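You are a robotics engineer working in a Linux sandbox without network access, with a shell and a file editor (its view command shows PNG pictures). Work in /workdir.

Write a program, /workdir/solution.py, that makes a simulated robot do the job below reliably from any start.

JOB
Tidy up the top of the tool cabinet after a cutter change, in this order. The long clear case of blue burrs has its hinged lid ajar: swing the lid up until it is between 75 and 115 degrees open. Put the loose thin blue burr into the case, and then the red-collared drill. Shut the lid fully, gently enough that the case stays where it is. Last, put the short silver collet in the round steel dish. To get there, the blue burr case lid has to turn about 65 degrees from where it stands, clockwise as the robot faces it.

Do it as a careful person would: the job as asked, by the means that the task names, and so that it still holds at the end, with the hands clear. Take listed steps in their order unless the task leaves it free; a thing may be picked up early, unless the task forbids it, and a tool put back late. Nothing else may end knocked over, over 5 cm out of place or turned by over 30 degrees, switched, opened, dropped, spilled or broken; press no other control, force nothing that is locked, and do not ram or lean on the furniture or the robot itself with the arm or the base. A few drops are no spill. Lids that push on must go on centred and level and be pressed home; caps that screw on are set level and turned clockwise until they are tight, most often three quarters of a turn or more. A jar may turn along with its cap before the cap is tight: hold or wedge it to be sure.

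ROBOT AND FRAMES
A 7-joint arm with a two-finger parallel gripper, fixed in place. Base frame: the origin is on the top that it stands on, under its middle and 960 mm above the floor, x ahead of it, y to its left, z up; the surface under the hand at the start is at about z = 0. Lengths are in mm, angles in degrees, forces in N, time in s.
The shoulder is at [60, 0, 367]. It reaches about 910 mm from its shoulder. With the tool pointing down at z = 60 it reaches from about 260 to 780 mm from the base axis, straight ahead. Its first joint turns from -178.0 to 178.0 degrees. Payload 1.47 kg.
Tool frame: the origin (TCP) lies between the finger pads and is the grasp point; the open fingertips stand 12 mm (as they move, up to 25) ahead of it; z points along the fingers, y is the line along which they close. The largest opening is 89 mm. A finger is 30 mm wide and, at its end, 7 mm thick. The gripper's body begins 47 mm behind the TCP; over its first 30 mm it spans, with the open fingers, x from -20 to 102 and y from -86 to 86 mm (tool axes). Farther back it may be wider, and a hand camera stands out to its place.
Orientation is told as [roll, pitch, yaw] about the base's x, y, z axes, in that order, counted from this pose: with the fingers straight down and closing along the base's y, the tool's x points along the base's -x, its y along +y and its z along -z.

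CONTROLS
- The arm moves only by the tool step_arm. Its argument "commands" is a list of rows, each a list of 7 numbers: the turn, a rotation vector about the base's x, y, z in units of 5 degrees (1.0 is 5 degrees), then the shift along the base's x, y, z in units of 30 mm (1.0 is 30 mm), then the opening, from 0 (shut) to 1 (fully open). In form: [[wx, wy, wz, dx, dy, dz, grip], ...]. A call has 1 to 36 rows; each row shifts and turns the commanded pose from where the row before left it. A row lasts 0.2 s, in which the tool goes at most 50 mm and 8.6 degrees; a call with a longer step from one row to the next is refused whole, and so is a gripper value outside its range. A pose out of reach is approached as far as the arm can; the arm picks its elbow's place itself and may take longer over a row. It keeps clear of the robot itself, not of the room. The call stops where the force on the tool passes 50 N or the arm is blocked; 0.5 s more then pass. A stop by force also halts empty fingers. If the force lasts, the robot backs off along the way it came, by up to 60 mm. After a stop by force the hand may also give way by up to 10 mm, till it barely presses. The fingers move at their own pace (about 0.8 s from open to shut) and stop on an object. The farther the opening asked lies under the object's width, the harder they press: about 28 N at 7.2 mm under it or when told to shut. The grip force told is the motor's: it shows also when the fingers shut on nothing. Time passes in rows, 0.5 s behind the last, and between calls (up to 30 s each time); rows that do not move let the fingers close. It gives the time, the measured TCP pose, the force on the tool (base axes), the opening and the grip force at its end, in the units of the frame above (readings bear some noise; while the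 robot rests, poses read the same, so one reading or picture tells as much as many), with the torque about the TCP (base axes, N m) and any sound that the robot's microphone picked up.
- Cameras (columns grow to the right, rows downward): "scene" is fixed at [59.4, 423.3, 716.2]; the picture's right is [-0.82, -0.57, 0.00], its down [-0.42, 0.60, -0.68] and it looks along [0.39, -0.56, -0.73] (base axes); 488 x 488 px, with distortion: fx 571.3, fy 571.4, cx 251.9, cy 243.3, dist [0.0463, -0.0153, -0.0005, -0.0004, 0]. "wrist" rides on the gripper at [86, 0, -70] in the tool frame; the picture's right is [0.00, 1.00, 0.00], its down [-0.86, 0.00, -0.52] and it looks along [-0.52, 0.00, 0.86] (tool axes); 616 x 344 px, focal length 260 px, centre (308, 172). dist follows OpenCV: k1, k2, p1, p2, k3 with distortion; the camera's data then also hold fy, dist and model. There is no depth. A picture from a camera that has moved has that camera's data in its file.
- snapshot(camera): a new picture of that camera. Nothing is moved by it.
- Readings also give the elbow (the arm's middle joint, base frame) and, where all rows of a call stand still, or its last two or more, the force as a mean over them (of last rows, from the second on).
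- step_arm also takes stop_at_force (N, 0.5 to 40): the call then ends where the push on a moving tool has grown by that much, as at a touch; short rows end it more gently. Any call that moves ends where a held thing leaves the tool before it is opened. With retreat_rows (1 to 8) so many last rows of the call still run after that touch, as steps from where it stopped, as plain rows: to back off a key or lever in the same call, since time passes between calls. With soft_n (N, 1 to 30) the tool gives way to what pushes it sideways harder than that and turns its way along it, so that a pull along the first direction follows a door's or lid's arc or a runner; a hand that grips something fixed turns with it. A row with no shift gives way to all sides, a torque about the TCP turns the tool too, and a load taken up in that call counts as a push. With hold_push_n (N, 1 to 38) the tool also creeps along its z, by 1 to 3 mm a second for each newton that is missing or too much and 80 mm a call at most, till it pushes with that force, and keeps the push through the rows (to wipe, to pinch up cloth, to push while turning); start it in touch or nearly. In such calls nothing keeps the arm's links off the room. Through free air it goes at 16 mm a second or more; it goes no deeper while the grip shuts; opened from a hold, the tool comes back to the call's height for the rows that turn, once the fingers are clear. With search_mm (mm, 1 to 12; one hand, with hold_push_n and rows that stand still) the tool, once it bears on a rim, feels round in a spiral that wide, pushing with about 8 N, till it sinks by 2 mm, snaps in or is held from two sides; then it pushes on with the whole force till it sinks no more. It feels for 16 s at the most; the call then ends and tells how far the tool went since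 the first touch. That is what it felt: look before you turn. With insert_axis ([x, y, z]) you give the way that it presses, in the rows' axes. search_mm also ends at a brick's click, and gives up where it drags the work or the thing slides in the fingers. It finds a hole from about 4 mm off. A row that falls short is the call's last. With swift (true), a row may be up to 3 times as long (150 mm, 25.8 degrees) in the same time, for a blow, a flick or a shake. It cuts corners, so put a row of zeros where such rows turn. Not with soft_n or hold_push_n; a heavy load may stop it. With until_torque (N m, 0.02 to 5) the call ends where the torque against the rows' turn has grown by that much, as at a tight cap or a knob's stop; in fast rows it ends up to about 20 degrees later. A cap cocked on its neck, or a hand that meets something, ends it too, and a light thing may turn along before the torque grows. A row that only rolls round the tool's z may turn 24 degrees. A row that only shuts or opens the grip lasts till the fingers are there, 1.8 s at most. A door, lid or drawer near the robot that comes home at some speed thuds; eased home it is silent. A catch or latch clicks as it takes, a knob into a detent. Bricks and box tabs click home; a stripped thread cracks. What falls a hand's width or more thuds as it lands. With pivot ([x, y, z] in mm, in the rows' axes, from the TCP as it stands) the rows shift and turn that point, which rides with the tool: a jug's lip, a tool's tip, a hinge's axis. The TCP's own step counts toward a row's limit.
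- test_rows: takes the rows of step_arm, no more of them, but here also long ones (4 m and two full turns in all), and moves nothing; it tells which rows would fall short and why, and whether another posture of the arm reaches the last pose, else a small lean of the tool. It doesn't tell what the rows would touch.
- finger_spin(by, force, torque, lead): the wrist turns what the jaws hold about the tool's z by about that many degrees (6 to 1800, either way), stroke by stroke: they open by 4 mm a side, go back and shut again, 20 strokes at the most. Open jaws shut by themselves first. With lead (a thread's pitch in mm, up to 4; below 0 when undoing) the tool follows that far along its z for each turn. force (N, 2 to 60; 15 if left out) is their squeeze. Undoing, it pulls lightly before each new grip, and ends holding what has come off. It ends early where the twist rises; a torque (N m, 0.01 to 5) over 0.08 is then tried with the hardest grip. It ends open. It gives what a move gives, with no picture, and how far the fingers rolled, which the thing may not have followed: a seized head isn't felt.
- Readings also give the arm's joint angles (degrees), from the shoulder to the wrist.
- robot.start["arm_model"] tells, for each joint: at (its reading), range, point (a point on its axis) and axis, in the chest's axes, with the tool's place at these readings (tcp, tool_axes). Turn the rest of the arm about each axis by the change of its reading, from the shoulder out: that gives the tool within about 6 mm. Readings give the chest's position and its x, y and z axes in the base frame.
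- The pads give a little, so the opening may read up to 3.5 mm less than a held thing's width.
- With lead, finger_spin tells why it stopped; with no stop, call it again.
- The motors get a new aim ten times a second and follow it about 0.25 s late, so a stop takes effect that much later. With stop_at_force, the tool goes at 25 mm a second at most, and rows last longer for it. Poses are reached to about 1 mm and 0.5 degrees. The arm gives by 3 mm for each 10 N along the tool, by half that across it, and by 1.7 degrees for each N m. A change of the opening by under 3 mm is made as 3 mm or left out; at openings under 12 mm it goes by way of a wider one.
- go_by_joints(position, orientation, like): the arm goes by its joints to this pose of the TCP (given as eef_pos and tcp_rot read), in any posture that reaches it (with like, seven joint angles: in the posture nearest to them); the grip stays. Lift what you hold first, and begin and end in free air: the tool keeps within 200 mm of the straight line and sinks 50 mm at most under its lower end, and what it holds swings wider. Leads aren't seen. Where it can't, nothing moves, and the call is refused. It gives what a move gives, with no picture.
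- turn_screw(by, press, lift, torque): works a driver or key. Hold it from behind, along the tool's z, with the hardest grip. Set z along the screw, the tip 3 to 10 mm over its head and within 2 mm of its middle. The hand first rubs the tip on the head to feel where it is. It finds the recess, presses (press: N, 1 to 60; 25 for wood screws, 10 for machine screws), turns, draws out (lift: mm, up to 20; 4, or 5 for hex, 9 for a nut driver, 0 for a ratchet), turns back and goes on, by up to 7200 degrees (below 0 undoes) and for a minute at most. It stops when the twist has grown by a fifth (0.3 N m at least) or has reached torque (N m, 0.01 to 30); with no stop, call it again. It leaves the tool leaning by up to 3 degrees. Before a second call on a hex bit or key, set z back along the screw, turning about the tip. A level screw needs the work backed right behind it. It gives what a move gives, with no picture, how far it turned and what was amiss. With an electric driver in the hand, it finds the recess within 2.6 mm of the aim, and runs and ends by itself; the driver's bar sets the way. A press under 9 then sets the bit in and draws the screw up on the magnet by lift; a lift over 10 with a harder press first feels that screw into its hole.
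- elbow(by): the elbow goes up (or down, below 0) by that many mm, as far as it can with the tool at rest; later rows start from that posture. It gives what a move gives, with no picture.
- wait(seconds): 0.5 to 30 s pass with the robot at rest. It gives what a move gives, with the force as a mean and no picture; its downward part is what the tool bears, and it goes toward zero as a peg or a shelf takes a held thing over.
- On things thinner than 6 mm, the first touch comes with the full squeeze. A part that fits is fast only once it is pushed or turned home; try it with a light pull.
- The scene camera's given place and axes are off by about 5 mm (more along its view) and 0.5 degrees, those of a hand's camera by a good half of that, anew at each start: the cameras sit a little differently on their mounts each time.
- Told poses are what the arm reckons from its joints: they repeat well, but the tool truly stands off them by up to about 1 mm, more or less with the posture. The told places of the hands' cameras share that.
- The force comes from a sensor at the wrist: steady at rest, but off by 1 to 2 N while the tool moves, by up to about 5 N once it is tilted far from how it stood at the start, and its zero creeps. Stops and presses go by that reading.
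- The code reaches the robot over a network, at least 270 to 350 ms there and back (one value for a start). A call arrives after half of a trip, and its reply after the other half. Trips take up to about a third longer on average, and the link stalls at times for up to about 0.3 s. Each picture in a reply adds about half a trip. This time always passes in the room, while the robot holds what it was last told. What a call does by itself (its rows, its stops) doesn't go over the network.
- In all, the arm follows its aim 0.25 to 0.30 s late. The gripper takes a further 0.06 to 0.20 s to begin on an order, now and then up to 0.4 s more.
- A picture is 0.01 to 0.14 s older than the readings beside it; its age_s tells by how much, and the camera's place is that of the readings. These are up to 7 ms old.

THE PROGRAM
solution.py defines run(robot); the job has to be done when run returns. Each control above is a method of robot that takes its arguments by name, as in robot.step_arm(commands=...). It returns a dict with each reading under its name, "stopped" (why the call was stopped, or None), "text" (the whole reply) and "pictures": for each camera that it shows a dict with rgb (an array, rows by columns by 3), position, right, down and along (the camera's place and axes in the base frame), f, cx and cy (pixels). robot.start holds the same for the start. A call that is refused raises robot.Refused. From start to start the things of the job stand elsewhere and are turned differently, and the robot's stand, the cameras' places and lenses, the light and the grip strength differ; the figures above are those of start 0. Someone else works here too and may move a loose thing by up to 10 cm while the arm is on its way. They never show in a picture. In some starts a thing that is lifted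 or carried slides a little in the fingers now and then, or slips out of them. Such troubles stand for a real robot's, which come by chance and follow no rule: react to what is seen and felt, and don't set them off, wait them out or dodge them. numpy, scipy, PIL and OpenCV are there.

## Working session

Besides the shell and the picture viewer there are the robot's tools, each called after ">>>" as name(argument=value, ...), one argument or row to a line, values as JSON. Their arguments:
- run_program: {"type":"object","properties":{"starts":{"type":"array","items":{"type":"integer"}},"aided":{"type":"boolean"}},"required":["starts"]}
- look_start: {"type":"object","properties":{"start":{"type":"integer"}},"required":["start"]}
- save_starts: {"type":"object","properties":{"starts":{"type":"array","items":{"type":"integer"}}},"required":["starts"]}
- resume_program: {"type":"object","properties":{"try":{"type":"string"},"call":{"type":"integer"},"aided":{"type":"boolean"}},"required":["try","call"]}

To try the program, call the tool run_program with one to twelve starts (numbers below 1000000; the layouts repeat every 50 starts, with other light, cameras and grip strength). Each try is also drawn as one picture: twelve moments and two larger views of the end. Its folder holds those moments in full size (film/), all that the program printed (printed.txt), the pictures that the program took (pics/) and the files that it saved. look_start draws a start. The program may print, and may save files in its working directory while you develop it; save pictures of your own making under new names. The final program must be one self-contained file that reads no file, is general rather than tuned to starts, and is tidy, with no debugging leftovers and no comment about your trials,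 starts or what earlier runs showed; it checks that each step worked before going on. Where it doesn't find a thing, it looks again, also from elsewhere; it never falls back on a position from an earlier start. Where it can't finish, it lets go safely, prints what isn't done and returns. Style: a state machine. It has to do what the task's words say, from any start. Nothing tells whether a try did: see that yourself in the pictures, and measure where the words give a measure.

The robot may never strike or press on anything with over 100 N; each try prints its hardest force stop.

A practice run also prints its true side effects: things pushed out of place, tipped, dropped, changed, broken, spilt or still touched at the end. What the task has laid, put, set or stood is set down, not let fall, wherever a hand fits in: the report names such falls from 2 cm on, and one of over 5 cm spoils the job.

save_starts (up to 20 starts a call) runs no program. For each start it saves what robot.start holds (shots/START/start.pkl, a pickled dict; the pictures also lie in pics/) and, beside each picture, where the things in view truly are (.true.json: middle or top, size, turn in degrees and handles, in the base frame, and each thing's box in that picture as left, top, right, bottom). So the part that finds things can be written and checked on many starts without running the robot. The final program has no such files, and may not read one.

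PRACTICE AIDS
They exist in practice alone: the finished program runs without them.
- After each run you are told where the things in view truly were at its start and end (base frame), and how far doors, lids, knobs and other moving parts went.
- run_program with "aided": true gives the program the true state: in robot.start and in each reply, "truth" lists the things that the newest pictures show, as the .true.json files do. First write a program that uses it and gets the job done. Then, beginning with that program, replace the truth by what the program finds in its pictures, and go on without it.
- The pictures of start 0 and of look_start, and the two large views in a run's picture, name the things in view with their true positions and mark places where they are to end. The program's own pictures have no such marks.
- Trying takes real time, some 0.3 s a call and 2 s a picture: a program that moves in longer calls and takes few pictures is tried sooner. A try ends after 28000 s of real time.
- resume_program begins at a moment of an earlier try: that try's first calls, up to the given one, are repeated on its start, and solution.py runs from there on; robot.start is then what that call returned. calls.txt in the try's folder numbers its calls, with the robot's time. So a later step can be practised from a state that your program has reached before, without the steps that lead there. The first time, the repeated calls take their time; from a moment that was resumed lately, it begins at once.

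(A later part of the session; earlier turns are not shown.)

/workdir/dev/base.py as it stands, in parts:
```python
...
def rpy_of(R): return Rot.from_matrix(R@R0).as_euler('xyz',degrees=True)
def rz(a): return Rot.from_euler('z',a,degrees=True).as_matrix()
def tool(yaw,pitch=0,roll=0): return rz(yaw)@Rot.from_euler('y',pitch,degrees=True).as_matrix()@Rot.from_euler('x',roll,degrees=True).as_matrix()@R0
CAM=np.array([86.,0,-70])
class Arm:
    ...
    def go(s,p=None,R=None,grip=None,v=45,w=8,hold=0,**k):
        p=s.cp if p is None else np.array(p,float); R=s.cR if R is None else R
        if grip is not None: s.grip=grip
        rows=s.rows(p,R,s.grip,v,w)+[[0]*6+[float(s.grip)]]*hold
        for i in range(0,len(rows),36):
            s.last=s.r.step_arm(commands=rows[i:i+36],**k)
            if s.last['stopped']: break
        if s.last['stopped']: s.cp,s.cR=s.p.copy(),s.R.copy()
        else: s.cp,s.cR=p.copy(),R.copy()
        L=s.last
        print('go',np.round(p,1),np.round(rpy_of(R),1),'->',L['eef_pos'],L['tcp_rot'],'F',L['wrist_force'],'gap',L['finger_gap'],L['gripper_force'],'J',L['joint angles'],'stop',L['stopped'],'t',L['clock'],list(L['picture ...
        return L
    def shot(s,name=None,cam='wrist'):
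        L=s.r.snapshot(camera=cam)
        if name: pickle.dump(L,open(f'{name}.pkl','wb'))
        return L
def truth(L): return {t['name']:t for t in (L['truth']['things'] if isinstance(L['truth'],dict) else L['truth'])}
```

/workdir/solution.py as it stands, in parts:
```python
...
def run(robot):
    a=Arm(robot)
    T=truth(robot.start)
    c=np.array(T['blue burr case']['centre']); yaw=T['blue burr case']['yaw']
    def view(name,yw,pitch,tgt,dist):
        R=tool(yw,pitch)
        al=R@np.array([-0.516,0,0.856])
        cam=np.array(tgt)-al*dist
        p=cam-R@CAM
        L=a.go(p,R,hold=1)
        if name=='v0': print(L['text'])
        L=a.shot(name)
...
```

View /tmp/a.png

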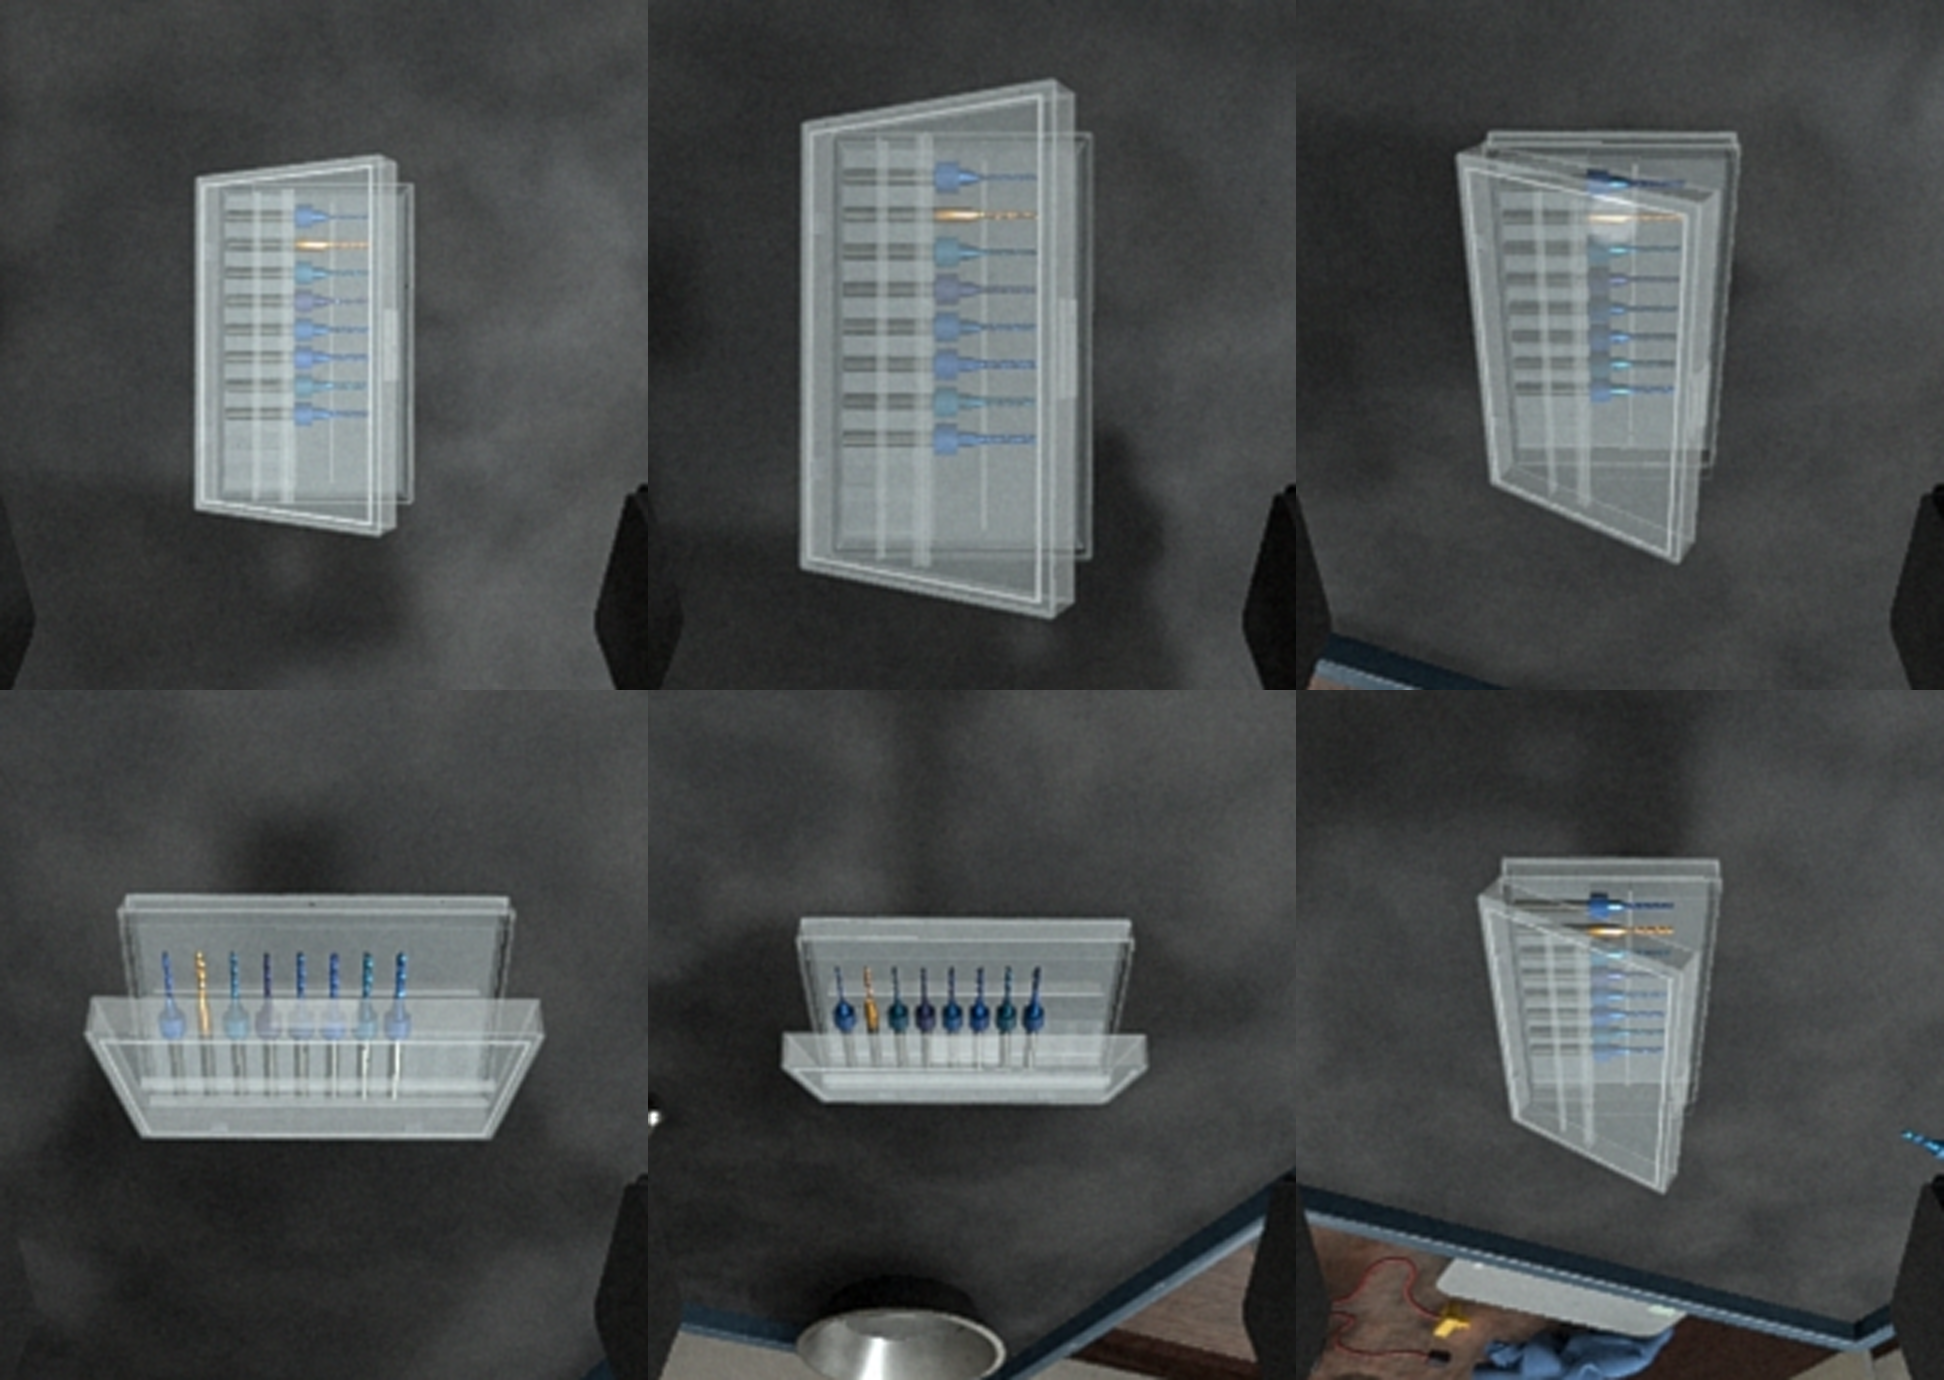

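View /tmp/b.png

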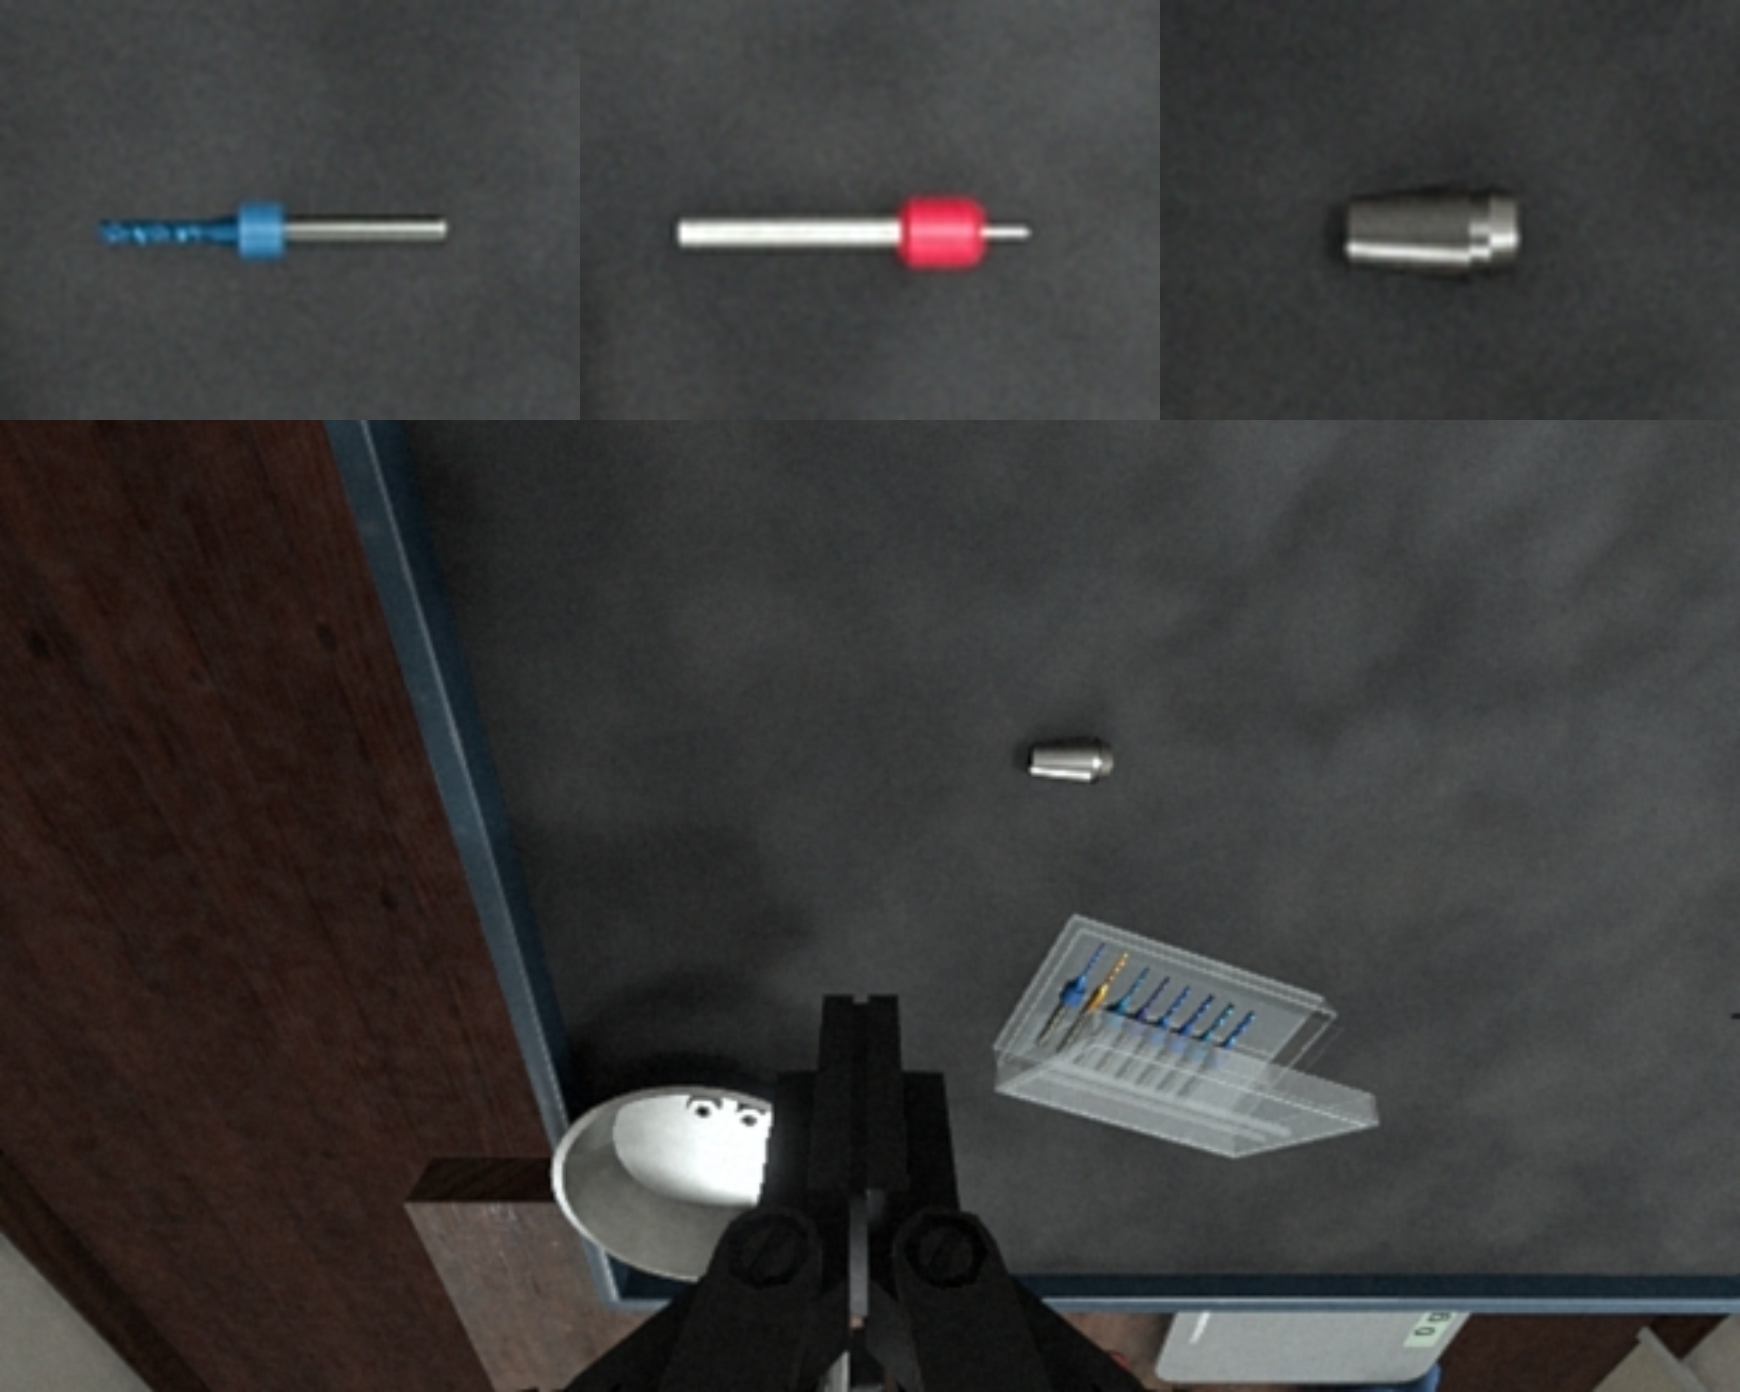

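```bash
cd /workdir; cat > dev/ov.py <<'E'
import pickle,cv2,numpy as np,sys
sys.path.insert(0,'/workdir/dev')
from base import *
def proj(p,X):
    X=np.asarray(X,float)-p['position']; z=X@p['along']
    return np.stack([p['cx']+p['f']*(X@p['right'])/z,p['cy']+p['f']*(X@p['down'])/z],-1)
def ray(p,uv):
    d=p['along']+(uv[0]-p['cx'])/p['f']*p['right']+(uv[1]-p['cy'])/p['f']*p['down']; return d/np.linalg.norm(d)
E
cat > /tmp/t.py <<'E'
import sys; sys.path.insert(0,'/workdir/dev')
from ov import *
for k in (1,2,3,4):
    p=pickle.load(open(f'/workdir/runs/003_start0/v{k}.pkl','rb'))['pictures']['wrist']
    x0,y0,s=(220,75,9)
    im=cv2.resize(p['rgb'][y0:y0+200,x0:x0+180,::-1],None,fx=s,fy=s,interpolation=cv2.INTER_CUBIC)
    im=np.clip((im.astype(float)-50)*1.6,0,255).astype(np.uint8)
    for u in range(x0,x0+180,10):
        cv2.line(im,(int((u-x0+.5)*s),0),(int((u-x0+.5)*s),15),(0,255,255)); cv2.putText(im,str(u),(int((u-x0+.5)*s)-15,30),0,.5,(0,255,255))
    for v in range(80,y0+200,10):
        cv2.line(im,(0,int((v-y0+.5)*s)),(15,int((v-y0+.5)*s)),(0,255,255)); cv2.putText(im,str(v),(18,int((v-y0+.5)*s)+5),0,.5,(0,255,255))
    cv2.imwrite(f'/tmp/z{k}.png',im)
E
python3 /tmp/t.py
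```

```text
(no output)
```

View /tmp/z1.png

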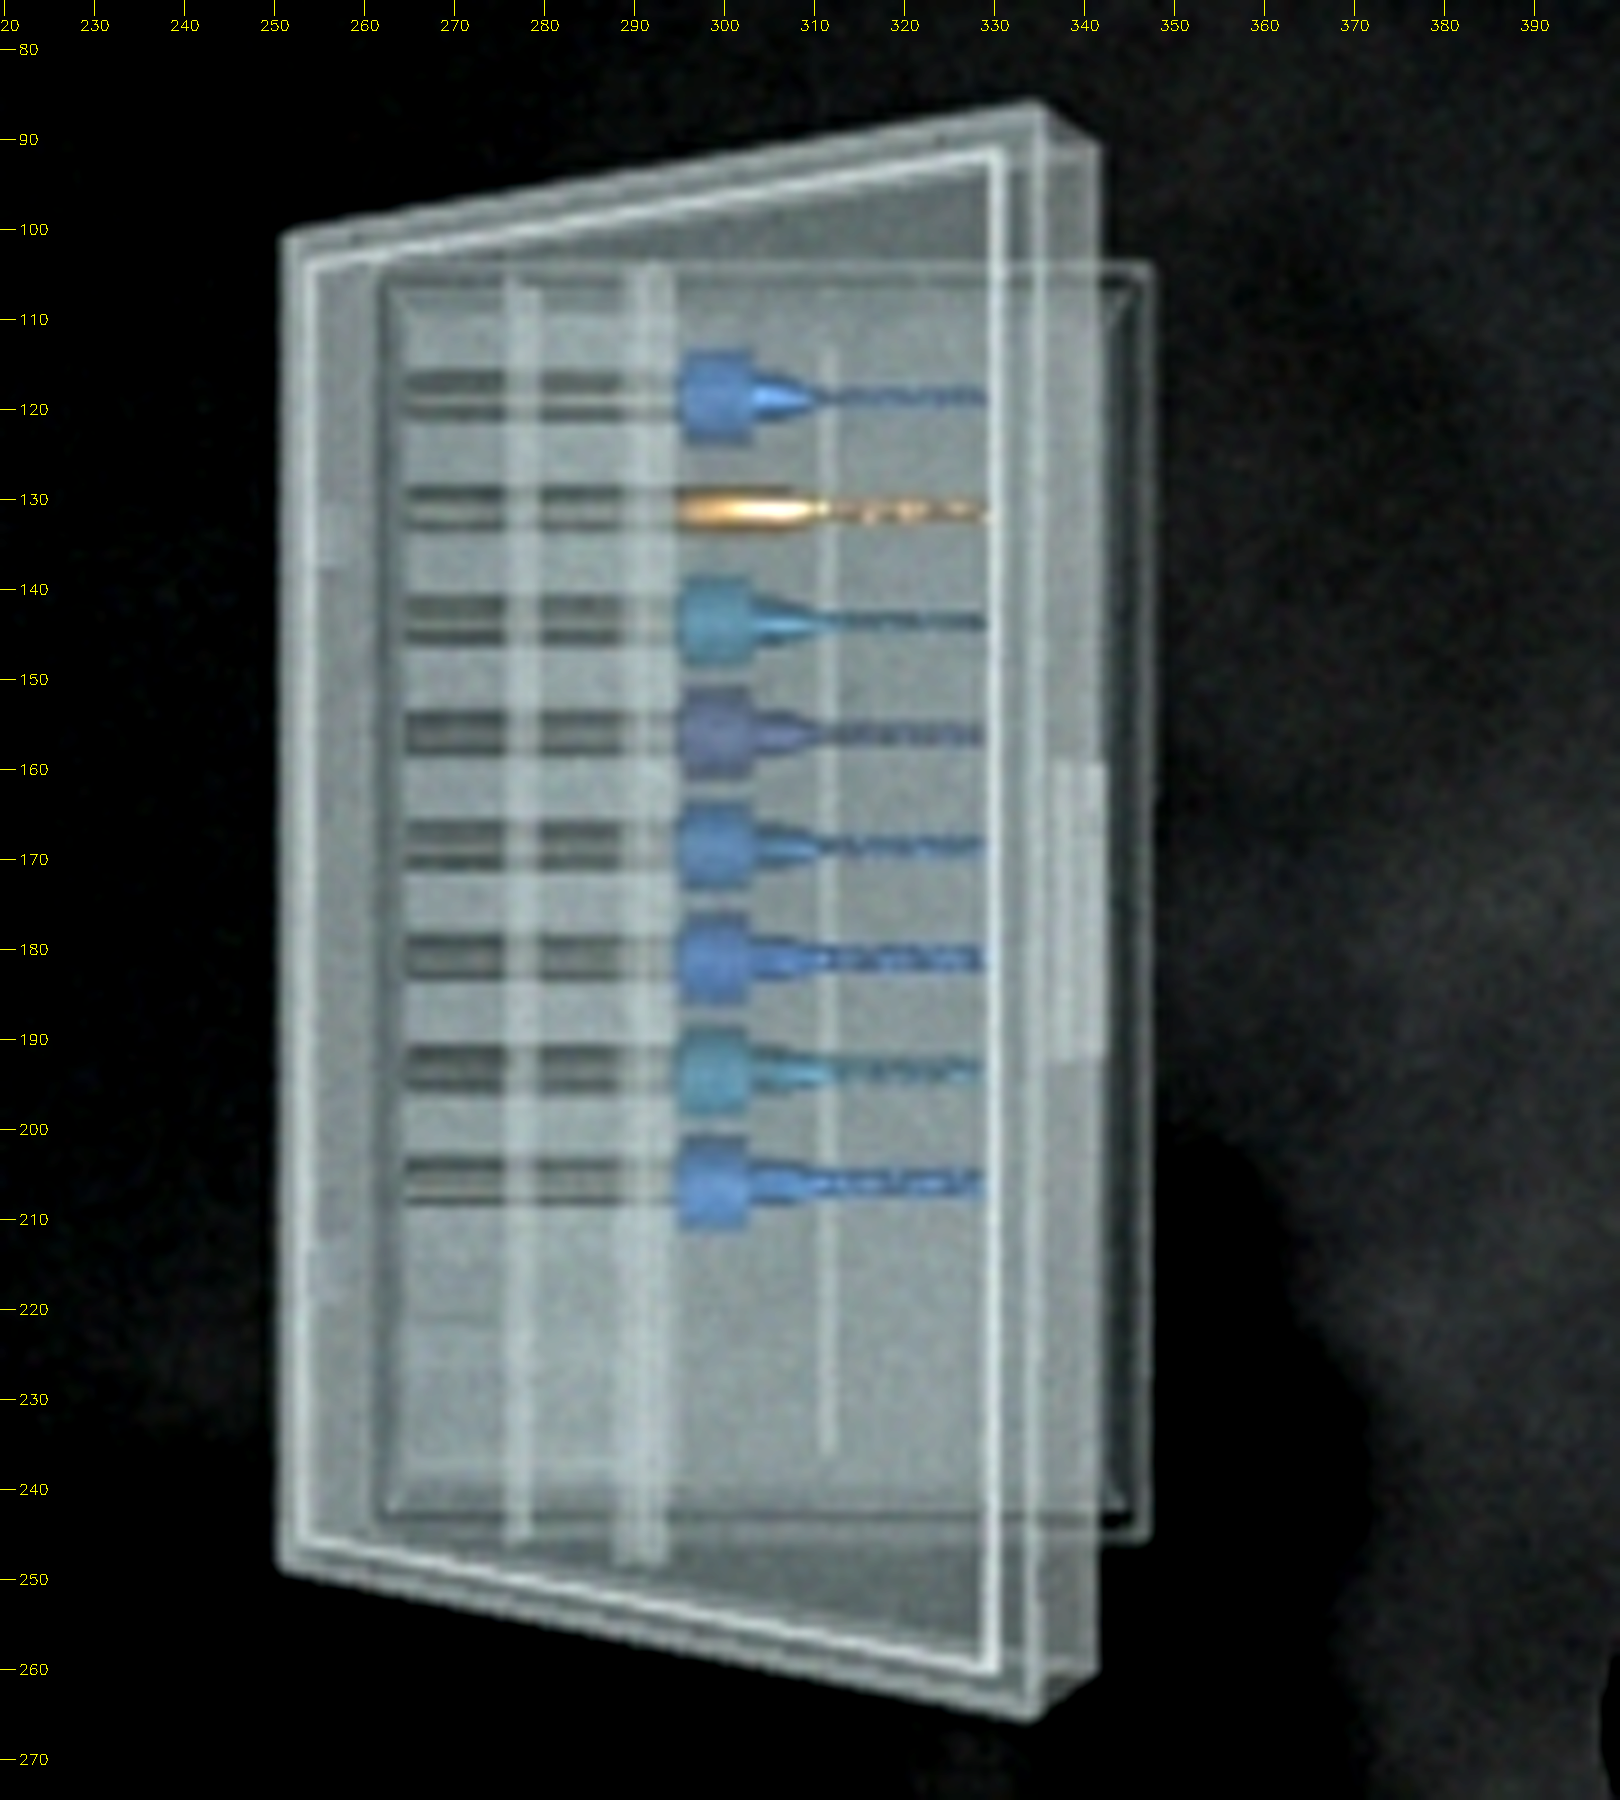

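View /tmp/z3.png

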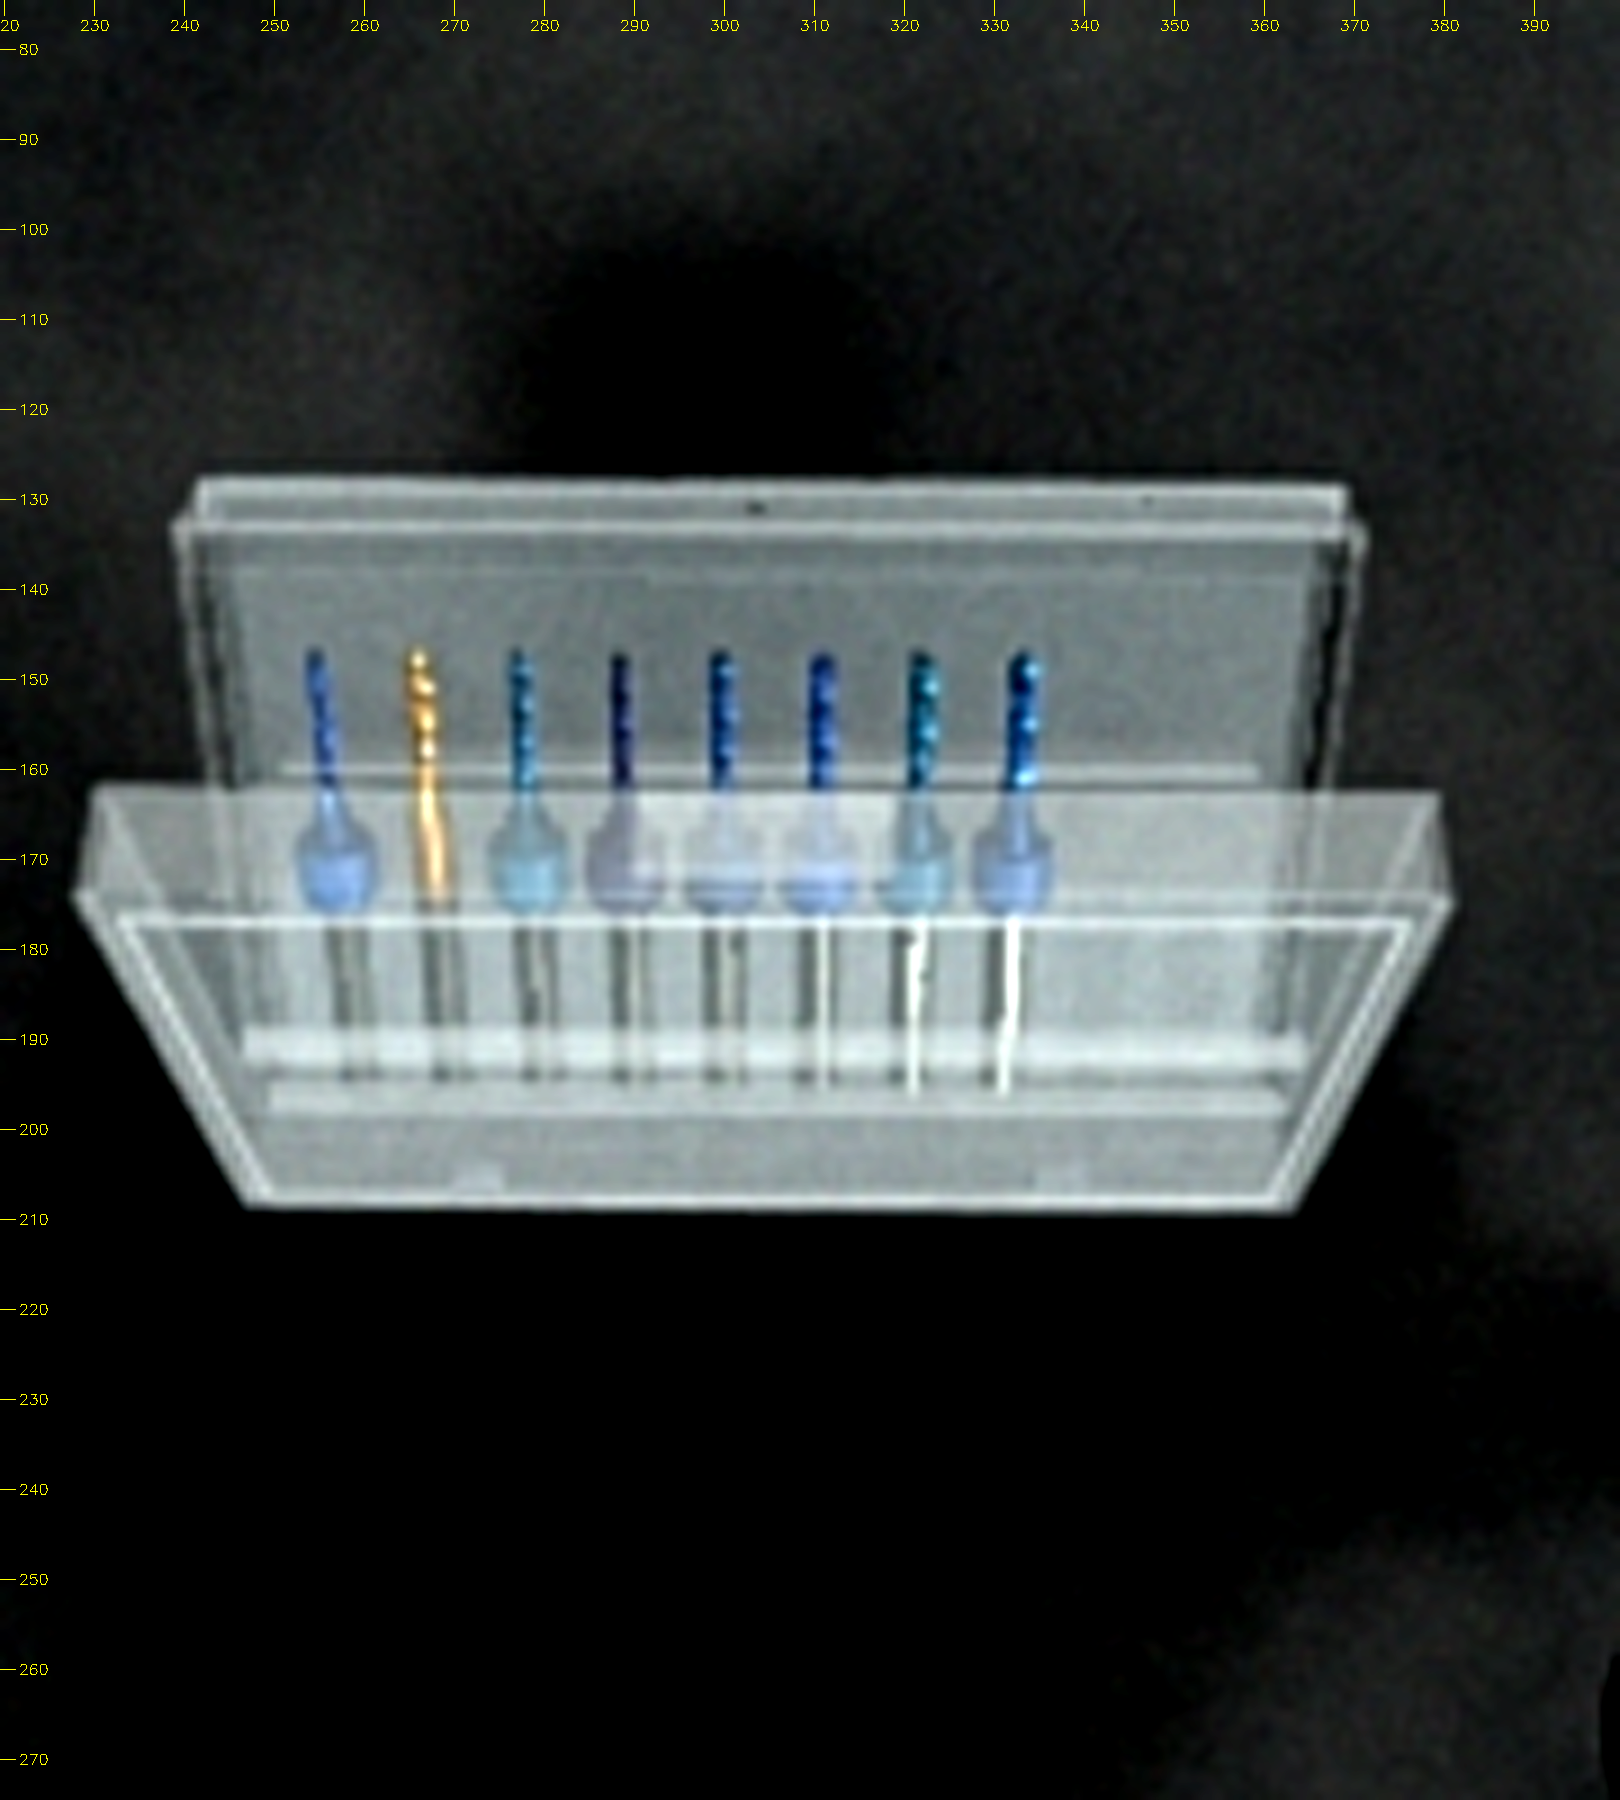

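```bash
cd /workdir; cat > /tmp/t.py <<'E'
import sys; sys.path.insert(0,'/workdir/dev')
from ov import *
from scipy.optimize import least_squares
from scipy.ndimage import map_coordinates, gaussian_filter
P=[pickle.load(open(f'/workdir/runs/003_start0/v{k}.pkl','rb'))['pictures']['wrist'] for k in range(6)]
def cam(p,m):
    B=np.stack([p['right'],p['down'],p['along']],1)
    B2=B@Rot.from_rotvec(m[3:6],degrees=True).as_matrix()
    return dict(p,position=p['position']+B@m[:3],right=B2[:,0],down=B2[:,1],along=B2[:,2])
names='x y yaw bx by bh lx l0 l1 lt lr'.split()
def boxes(q):
    x,y,yaw,bx,by,bh,lx,l0,l1,lt,lr=q
    B=np.array([[a*bx,b*by,c] for a in(-1,1) for b in(-1,1) for c in(0,bh)])
    a_=np.radians(29.9)
    L=np.array([[a*lx,-27+b*np.cos(a_)-c*np.sin(a_),8+b*np.sin(a_)+c*np.cos(a_)] for a in(-1,1) for b in(l0,l1) for c in(lr,lt)])
    return [X@rz(yaw).T+[x,y,0] for X in(B,L)]
ED=[(i,j) for i in range(8) for j in range(i) if bin(i^j).count('1')==1]
v=np.array([417,83,28,42,26,8,42,1,53,8,0,0,0,0,0,0,0],float)
for it,rng in enumerate((6,4,3,2,2,2)):
    obs=[]
    for k,p in enumerate(P):
        c=cam(p,v[11:]); g=gaussian_filter(p['rgb'].mean(2),0.5)
        U=[proj(c,X) for X in boxes(v[:11])]; H=[cv2.convexHull(u.astype(np.float32)) for u in U]
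        for b in (0,1):
            for i,j in ED:
                d=U[b][j]-U[b][i]; n=np.array([d[1],-d[0]])/np.linalg.norm(d)
                s=(U[b]-U[b][i])@n
                if s.max()>1e-6 and s.min()<-1e-6: continue
                if s.max()>1e-6: n=-n
                for t in np.arange(2,np.linalg.norm(d)-1.5,2)/np.linalg.norm(d):
                    u=U[b][i]+t*d
                    if cv2.pointPolygonTest(H[1-b],tuple(map(float,u)),True)>-2: continue
                    o=np.arange(-rng,rng+.01,.1); pts=u+o[:,None]*n
                    f=lambda a:map_coordinates(g,(pts+a*n).T[::-1],order=3)
                    e=f(-.5)-f(.5); obs.append((k,b,i,j,t,pts[e.argmax()],n))
    def res(v):
        U=[[proj(cam(p,v[11:]),X) for X in boxes(v[:11])] for p in P]
        r=[]
        for k,b,i,j,t,u,n in obs:
            d=U[k][b][j]-U[k][b][i]; nn=np.array([d[1],-d[0]])/np.linalg.norm(d)
            r.append((u-U[k][b][i])@nn)
        return np.r_[r,v[11:14]/3*.3,v[14:]/.3*.3]
    s=least_squares(res,v,loss='soft_l1',f_scale=.3); v=s.x
    print(dict(zip(names,v[:11].round(2).tolist())),v[11:].round(2),np.std(s.fun))
out=[]
for p in P:
    S=4; im=cv2.resize(p['rgb'][60:290,200:416,::-1],None,fx=S,fy=S,interpolation=cv2.INTER_CUBIC)
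    for X in boxes(v[:11]):
        U=(proj(cam(p,v[11:]),X)-[200,60]+.5)*S
        for i,j in ED: cv2.line(im,tuple(U[i].astype(int)),tuple(U[j].astype(int)),(0,0,255),1)
    out.append(im)
cv2.imwrite('/tmp/a.png',np.vstack([np.hstack(out[1:3]),np.hstack(out[3:5])]))
E
sed -i 's/map_coordinates(g,(pts+a\*n).T\[::-1\],order=3)/map_coordinates(g,(pts+a*n).T[::-1],order=1)/' /tmp/t.py; time python3 /tmp/t.py
```

```text
{'x': 416.6, 'y': 82.04, 'yaw': 27.96, 'bx': 41.93, 'by': 25.58, 'bh': 7.96, 'lx': 41.72, 'l0': 0.76, 'l1': 52.38, 'lt': 7.57, 'lr': -0.56} [ 0.98 -1.6  -4.06 -0.05  0.26 -0.04] 1.3792777309226458
{'x': 416.41, 'y': 82.04, 'yaw': 27.37, 'bx': 41.73, 'by': 25.56, 'bh': 6.46, 'lx': 41.59, 'l0': 0.74, 'l1': 51.79, 'lt': 7.48, 'lr': -0.89} [ 0.95 -1.85 -3.47 -0.09  0.28  0.53] 0.7869153858676465
{'x': 416.35, 'y': 82.08, 'yaw': 27.56, 'bx': 41.83, 'by': 25.59, 'bh': 6.61, 'lx': 41.68, 'l0': 0.67, 'l1': 51.84, 'lt': 7.59, 'lr': -0.81} [ 1.07 -1.98 -3.86 -0.12  0.24  0.35] 0.5803486682420341
{'x': 416.49, 'y': 81.99, 'yaw': 27.88, 'bx': 41.89, 'by': 25.66, 'bh': 7.65, 'lx': 41.7, 'l0': 0.87, 'l1': 52.11, 'lt': 7.63, 'lr': -0.73} [ 1.2  -1.9  -4.08 -0.12  0.21  0.04] 0.395657394811892
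{'x': 416.52, 'y': 82.06, 'yaw': 27.98, 'bx': 41.97, 'by': 25.6, 'bh': 7.97, 'lx': 41.76, 'l0': 0.81, 'l1': 52.13, 'lt': 7.71, 'lr': -0.63} [ 1.27 -1.85 -4.35 -0.11  0.18 -0.06] 0.341736828431477
{'x': 416.55, 'y': 82.06, 'yaw': 28.03, 'bx': 42.0, 'by': 25.59, 'bh': 8.2, 'lx': 41.78, 'l0': 0.82, 'l1': 52.2, 'lt': 7.75, 'lr': -0.6} [ 1.32 -1.8  -4.49 -0.11  0.17 -0.11] 0.3207501846352088
real	0m6.829s
user	0m10.448s
sys	0m0.136s
```

View /tmp/a.png

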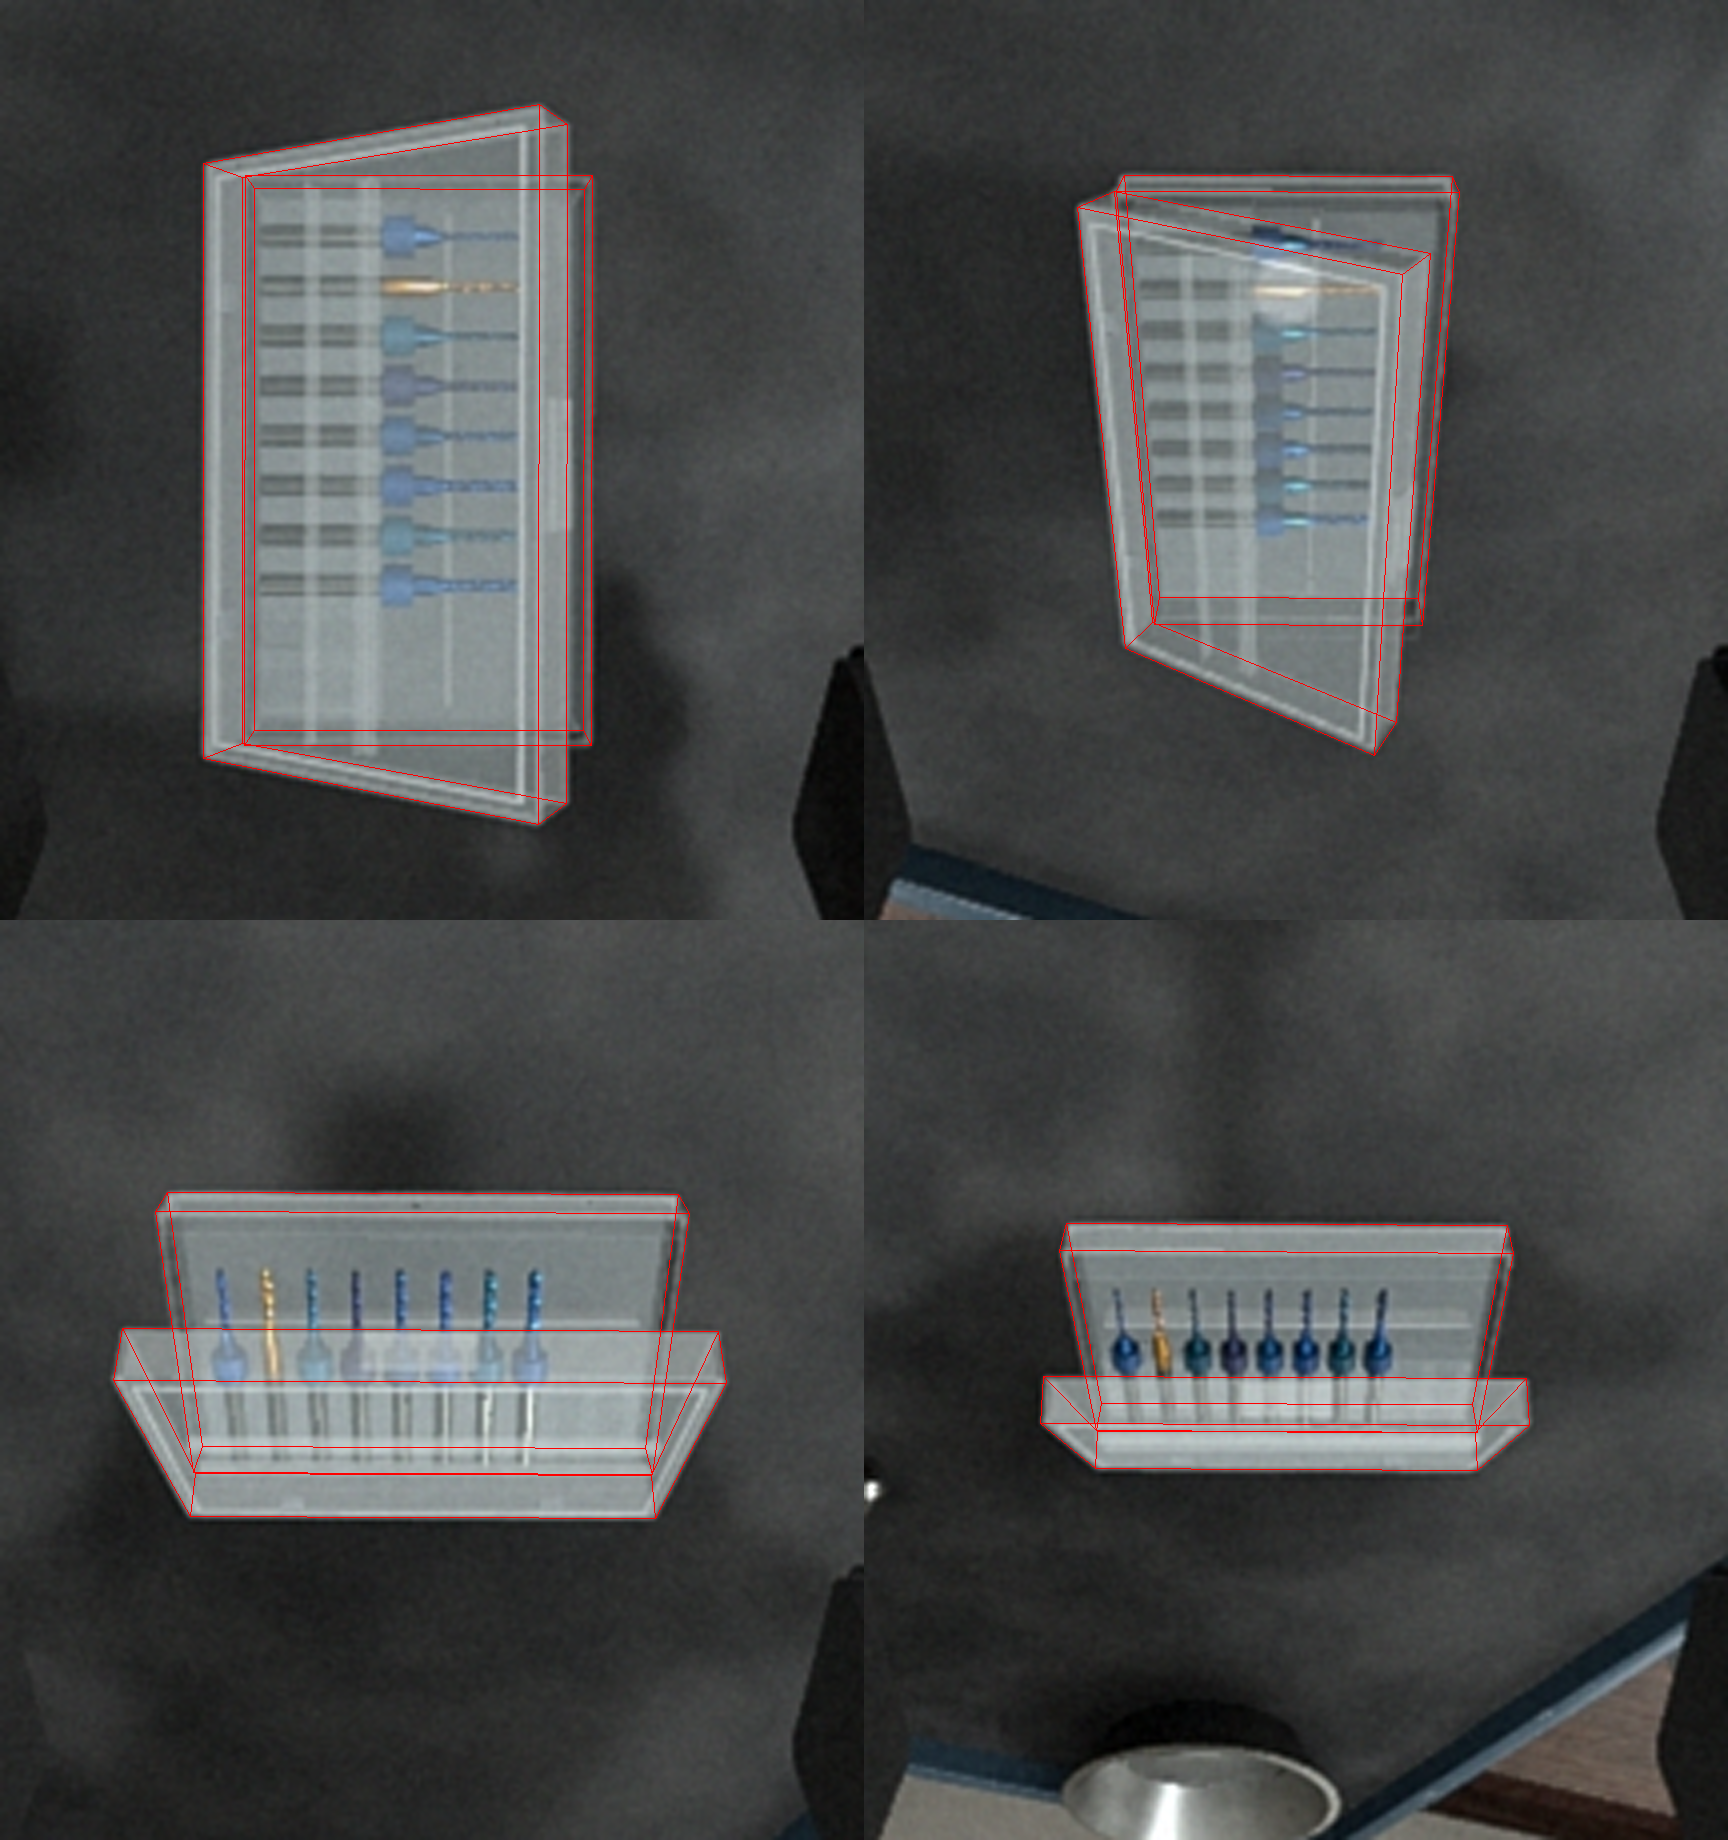

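```bash
cd /workdir; cat >> dev/base.py <<'E'
def path(a,poses,grip=None,hold=0,**k):
    if grip is not None: a.grip=grip
    rows=[]; p0,R0_=a.cp,a.cR
    for p,R in poses:
        rows+=a.rows(p,R,a.grip,p0=p0,R0_=R0_); p0,R0_=np.array(p,float),R
    rows+=[[0]*6+[float(a.grip)]]*hold
    for i in range(0,len(rows),36):
        a.last=a.r.step_arm(commands=rows[i:i+36],**k)
        if a.last['stopped']: break
    if a.last['stopped']: a.cp,a.cR=a.p.copy(),a.R.copy()
    else: a.cp,a.cR=p0.copy(),R0_.copy()
    L=a.last
    print('path',np.round(p0,1),np.round(rpy_of(R0_),1),'->',L['eef_pos'],L['tcp_rot'],'F',L['wrist_force'],'gap',L['finger_gap'],'J',L['joint angles'],'stop',L['stopped'],'t',L['clock'],[l for l in L['text'].split('\n') if 'sound' in l or 'hear' in l])
    return L
def report(L,names=('blue burr case','blue burr case lid','2.1 mm blue burr','red-collared drill','spare collet')):
    T=truth(L)
    for n in names:
        if n in T: print('    ',n,{k:v for k,v in T[n].items() if k in('centre','yaw','now','tilt','foot_top_z')})
E
cat > dev/e2.py <<'E'
def run(robot):
    a=Arm(robot)
    T=truth(robot.start)
    c=np.array(T['blue burr case']['centre'])*[1,1,0]; yaw=T['blue burr case']['yaw']
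    W=lambda v:c+rz(yaw)@np.array(v,float)
    def view(name,yw,pitch,tgt,dist):
        R=tool(yw,pitch)
        al=R@np.array([-0.516,0,0.856])
        p=np.array(tgt)-al*dist-R@CAM
        a.go(p,R,hold=1); report(a.shot(name))
    def hook(phi,th,off=0,d=6):
        R=tool(yaw+90,th)
        C=W([0,-26.7+52.3*np.cos(np.radians(phi)),8.2+52.3*np.sin(np.radians(phi))])
        return C-R@np.array([15+off,0,25-d]),R
    a.go(W([0,60,200]),tool(yaw+90,0),grip=0.3)
    p,R=hook(30,42,5,-25); a.go(p+[0,0,40],R); a.go(p,R,v=15,hold=1); report(a.shot('h0'))
    p,R=hook(30,42,5); a.go(p,R,v=6,hold=1); report(a.shot('h1')); a.shot('s1','scene')
    th=lambda phi:np.interp(phi,[30,95],[42,0])
    path(a,[hook(30,42,3),hook(30,42,1)]+[hook(f,th(f)) for f in np.arange(30,51,2.5)]); report(a.shot('h2'))
    path(a,[hook(f,th(f)) for f in np.arange(52.5,76,2.5)]); report(a.shot('h3'));a.shot('s3','scene')
    path(a,[hook(f,th(f)) for f in np.arange(77.5,98,2.5)]); report(a.shot('h4'))
    p,R=hook(97.5,0,12); a.go(p,R,v=6); a.go(p+[0,0,50]); report(a.shot('h5'))
    view('v0',yaw+90,31,W([0,0,0]),210)
    a.go(W([0,30,170]),tool(yaw,0))
    a.go(W([0,30,170]),tool(yaw-90,0))
    view('v1',yaw-90,0,W([0,0,5]),190)
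    a.go(W([25,0,75]),tool(yaw-90,0),grip=0.2); report(a.shot('v2'))
    a.go(W([25,0,45]),tool(yaw-90,0),grip=0.2); report(a.shot('v3'))
    a.go(W([0,0,150]))
E
cat dev/base.py dev/e2.py > solution.py
```

```text
(no output)
```

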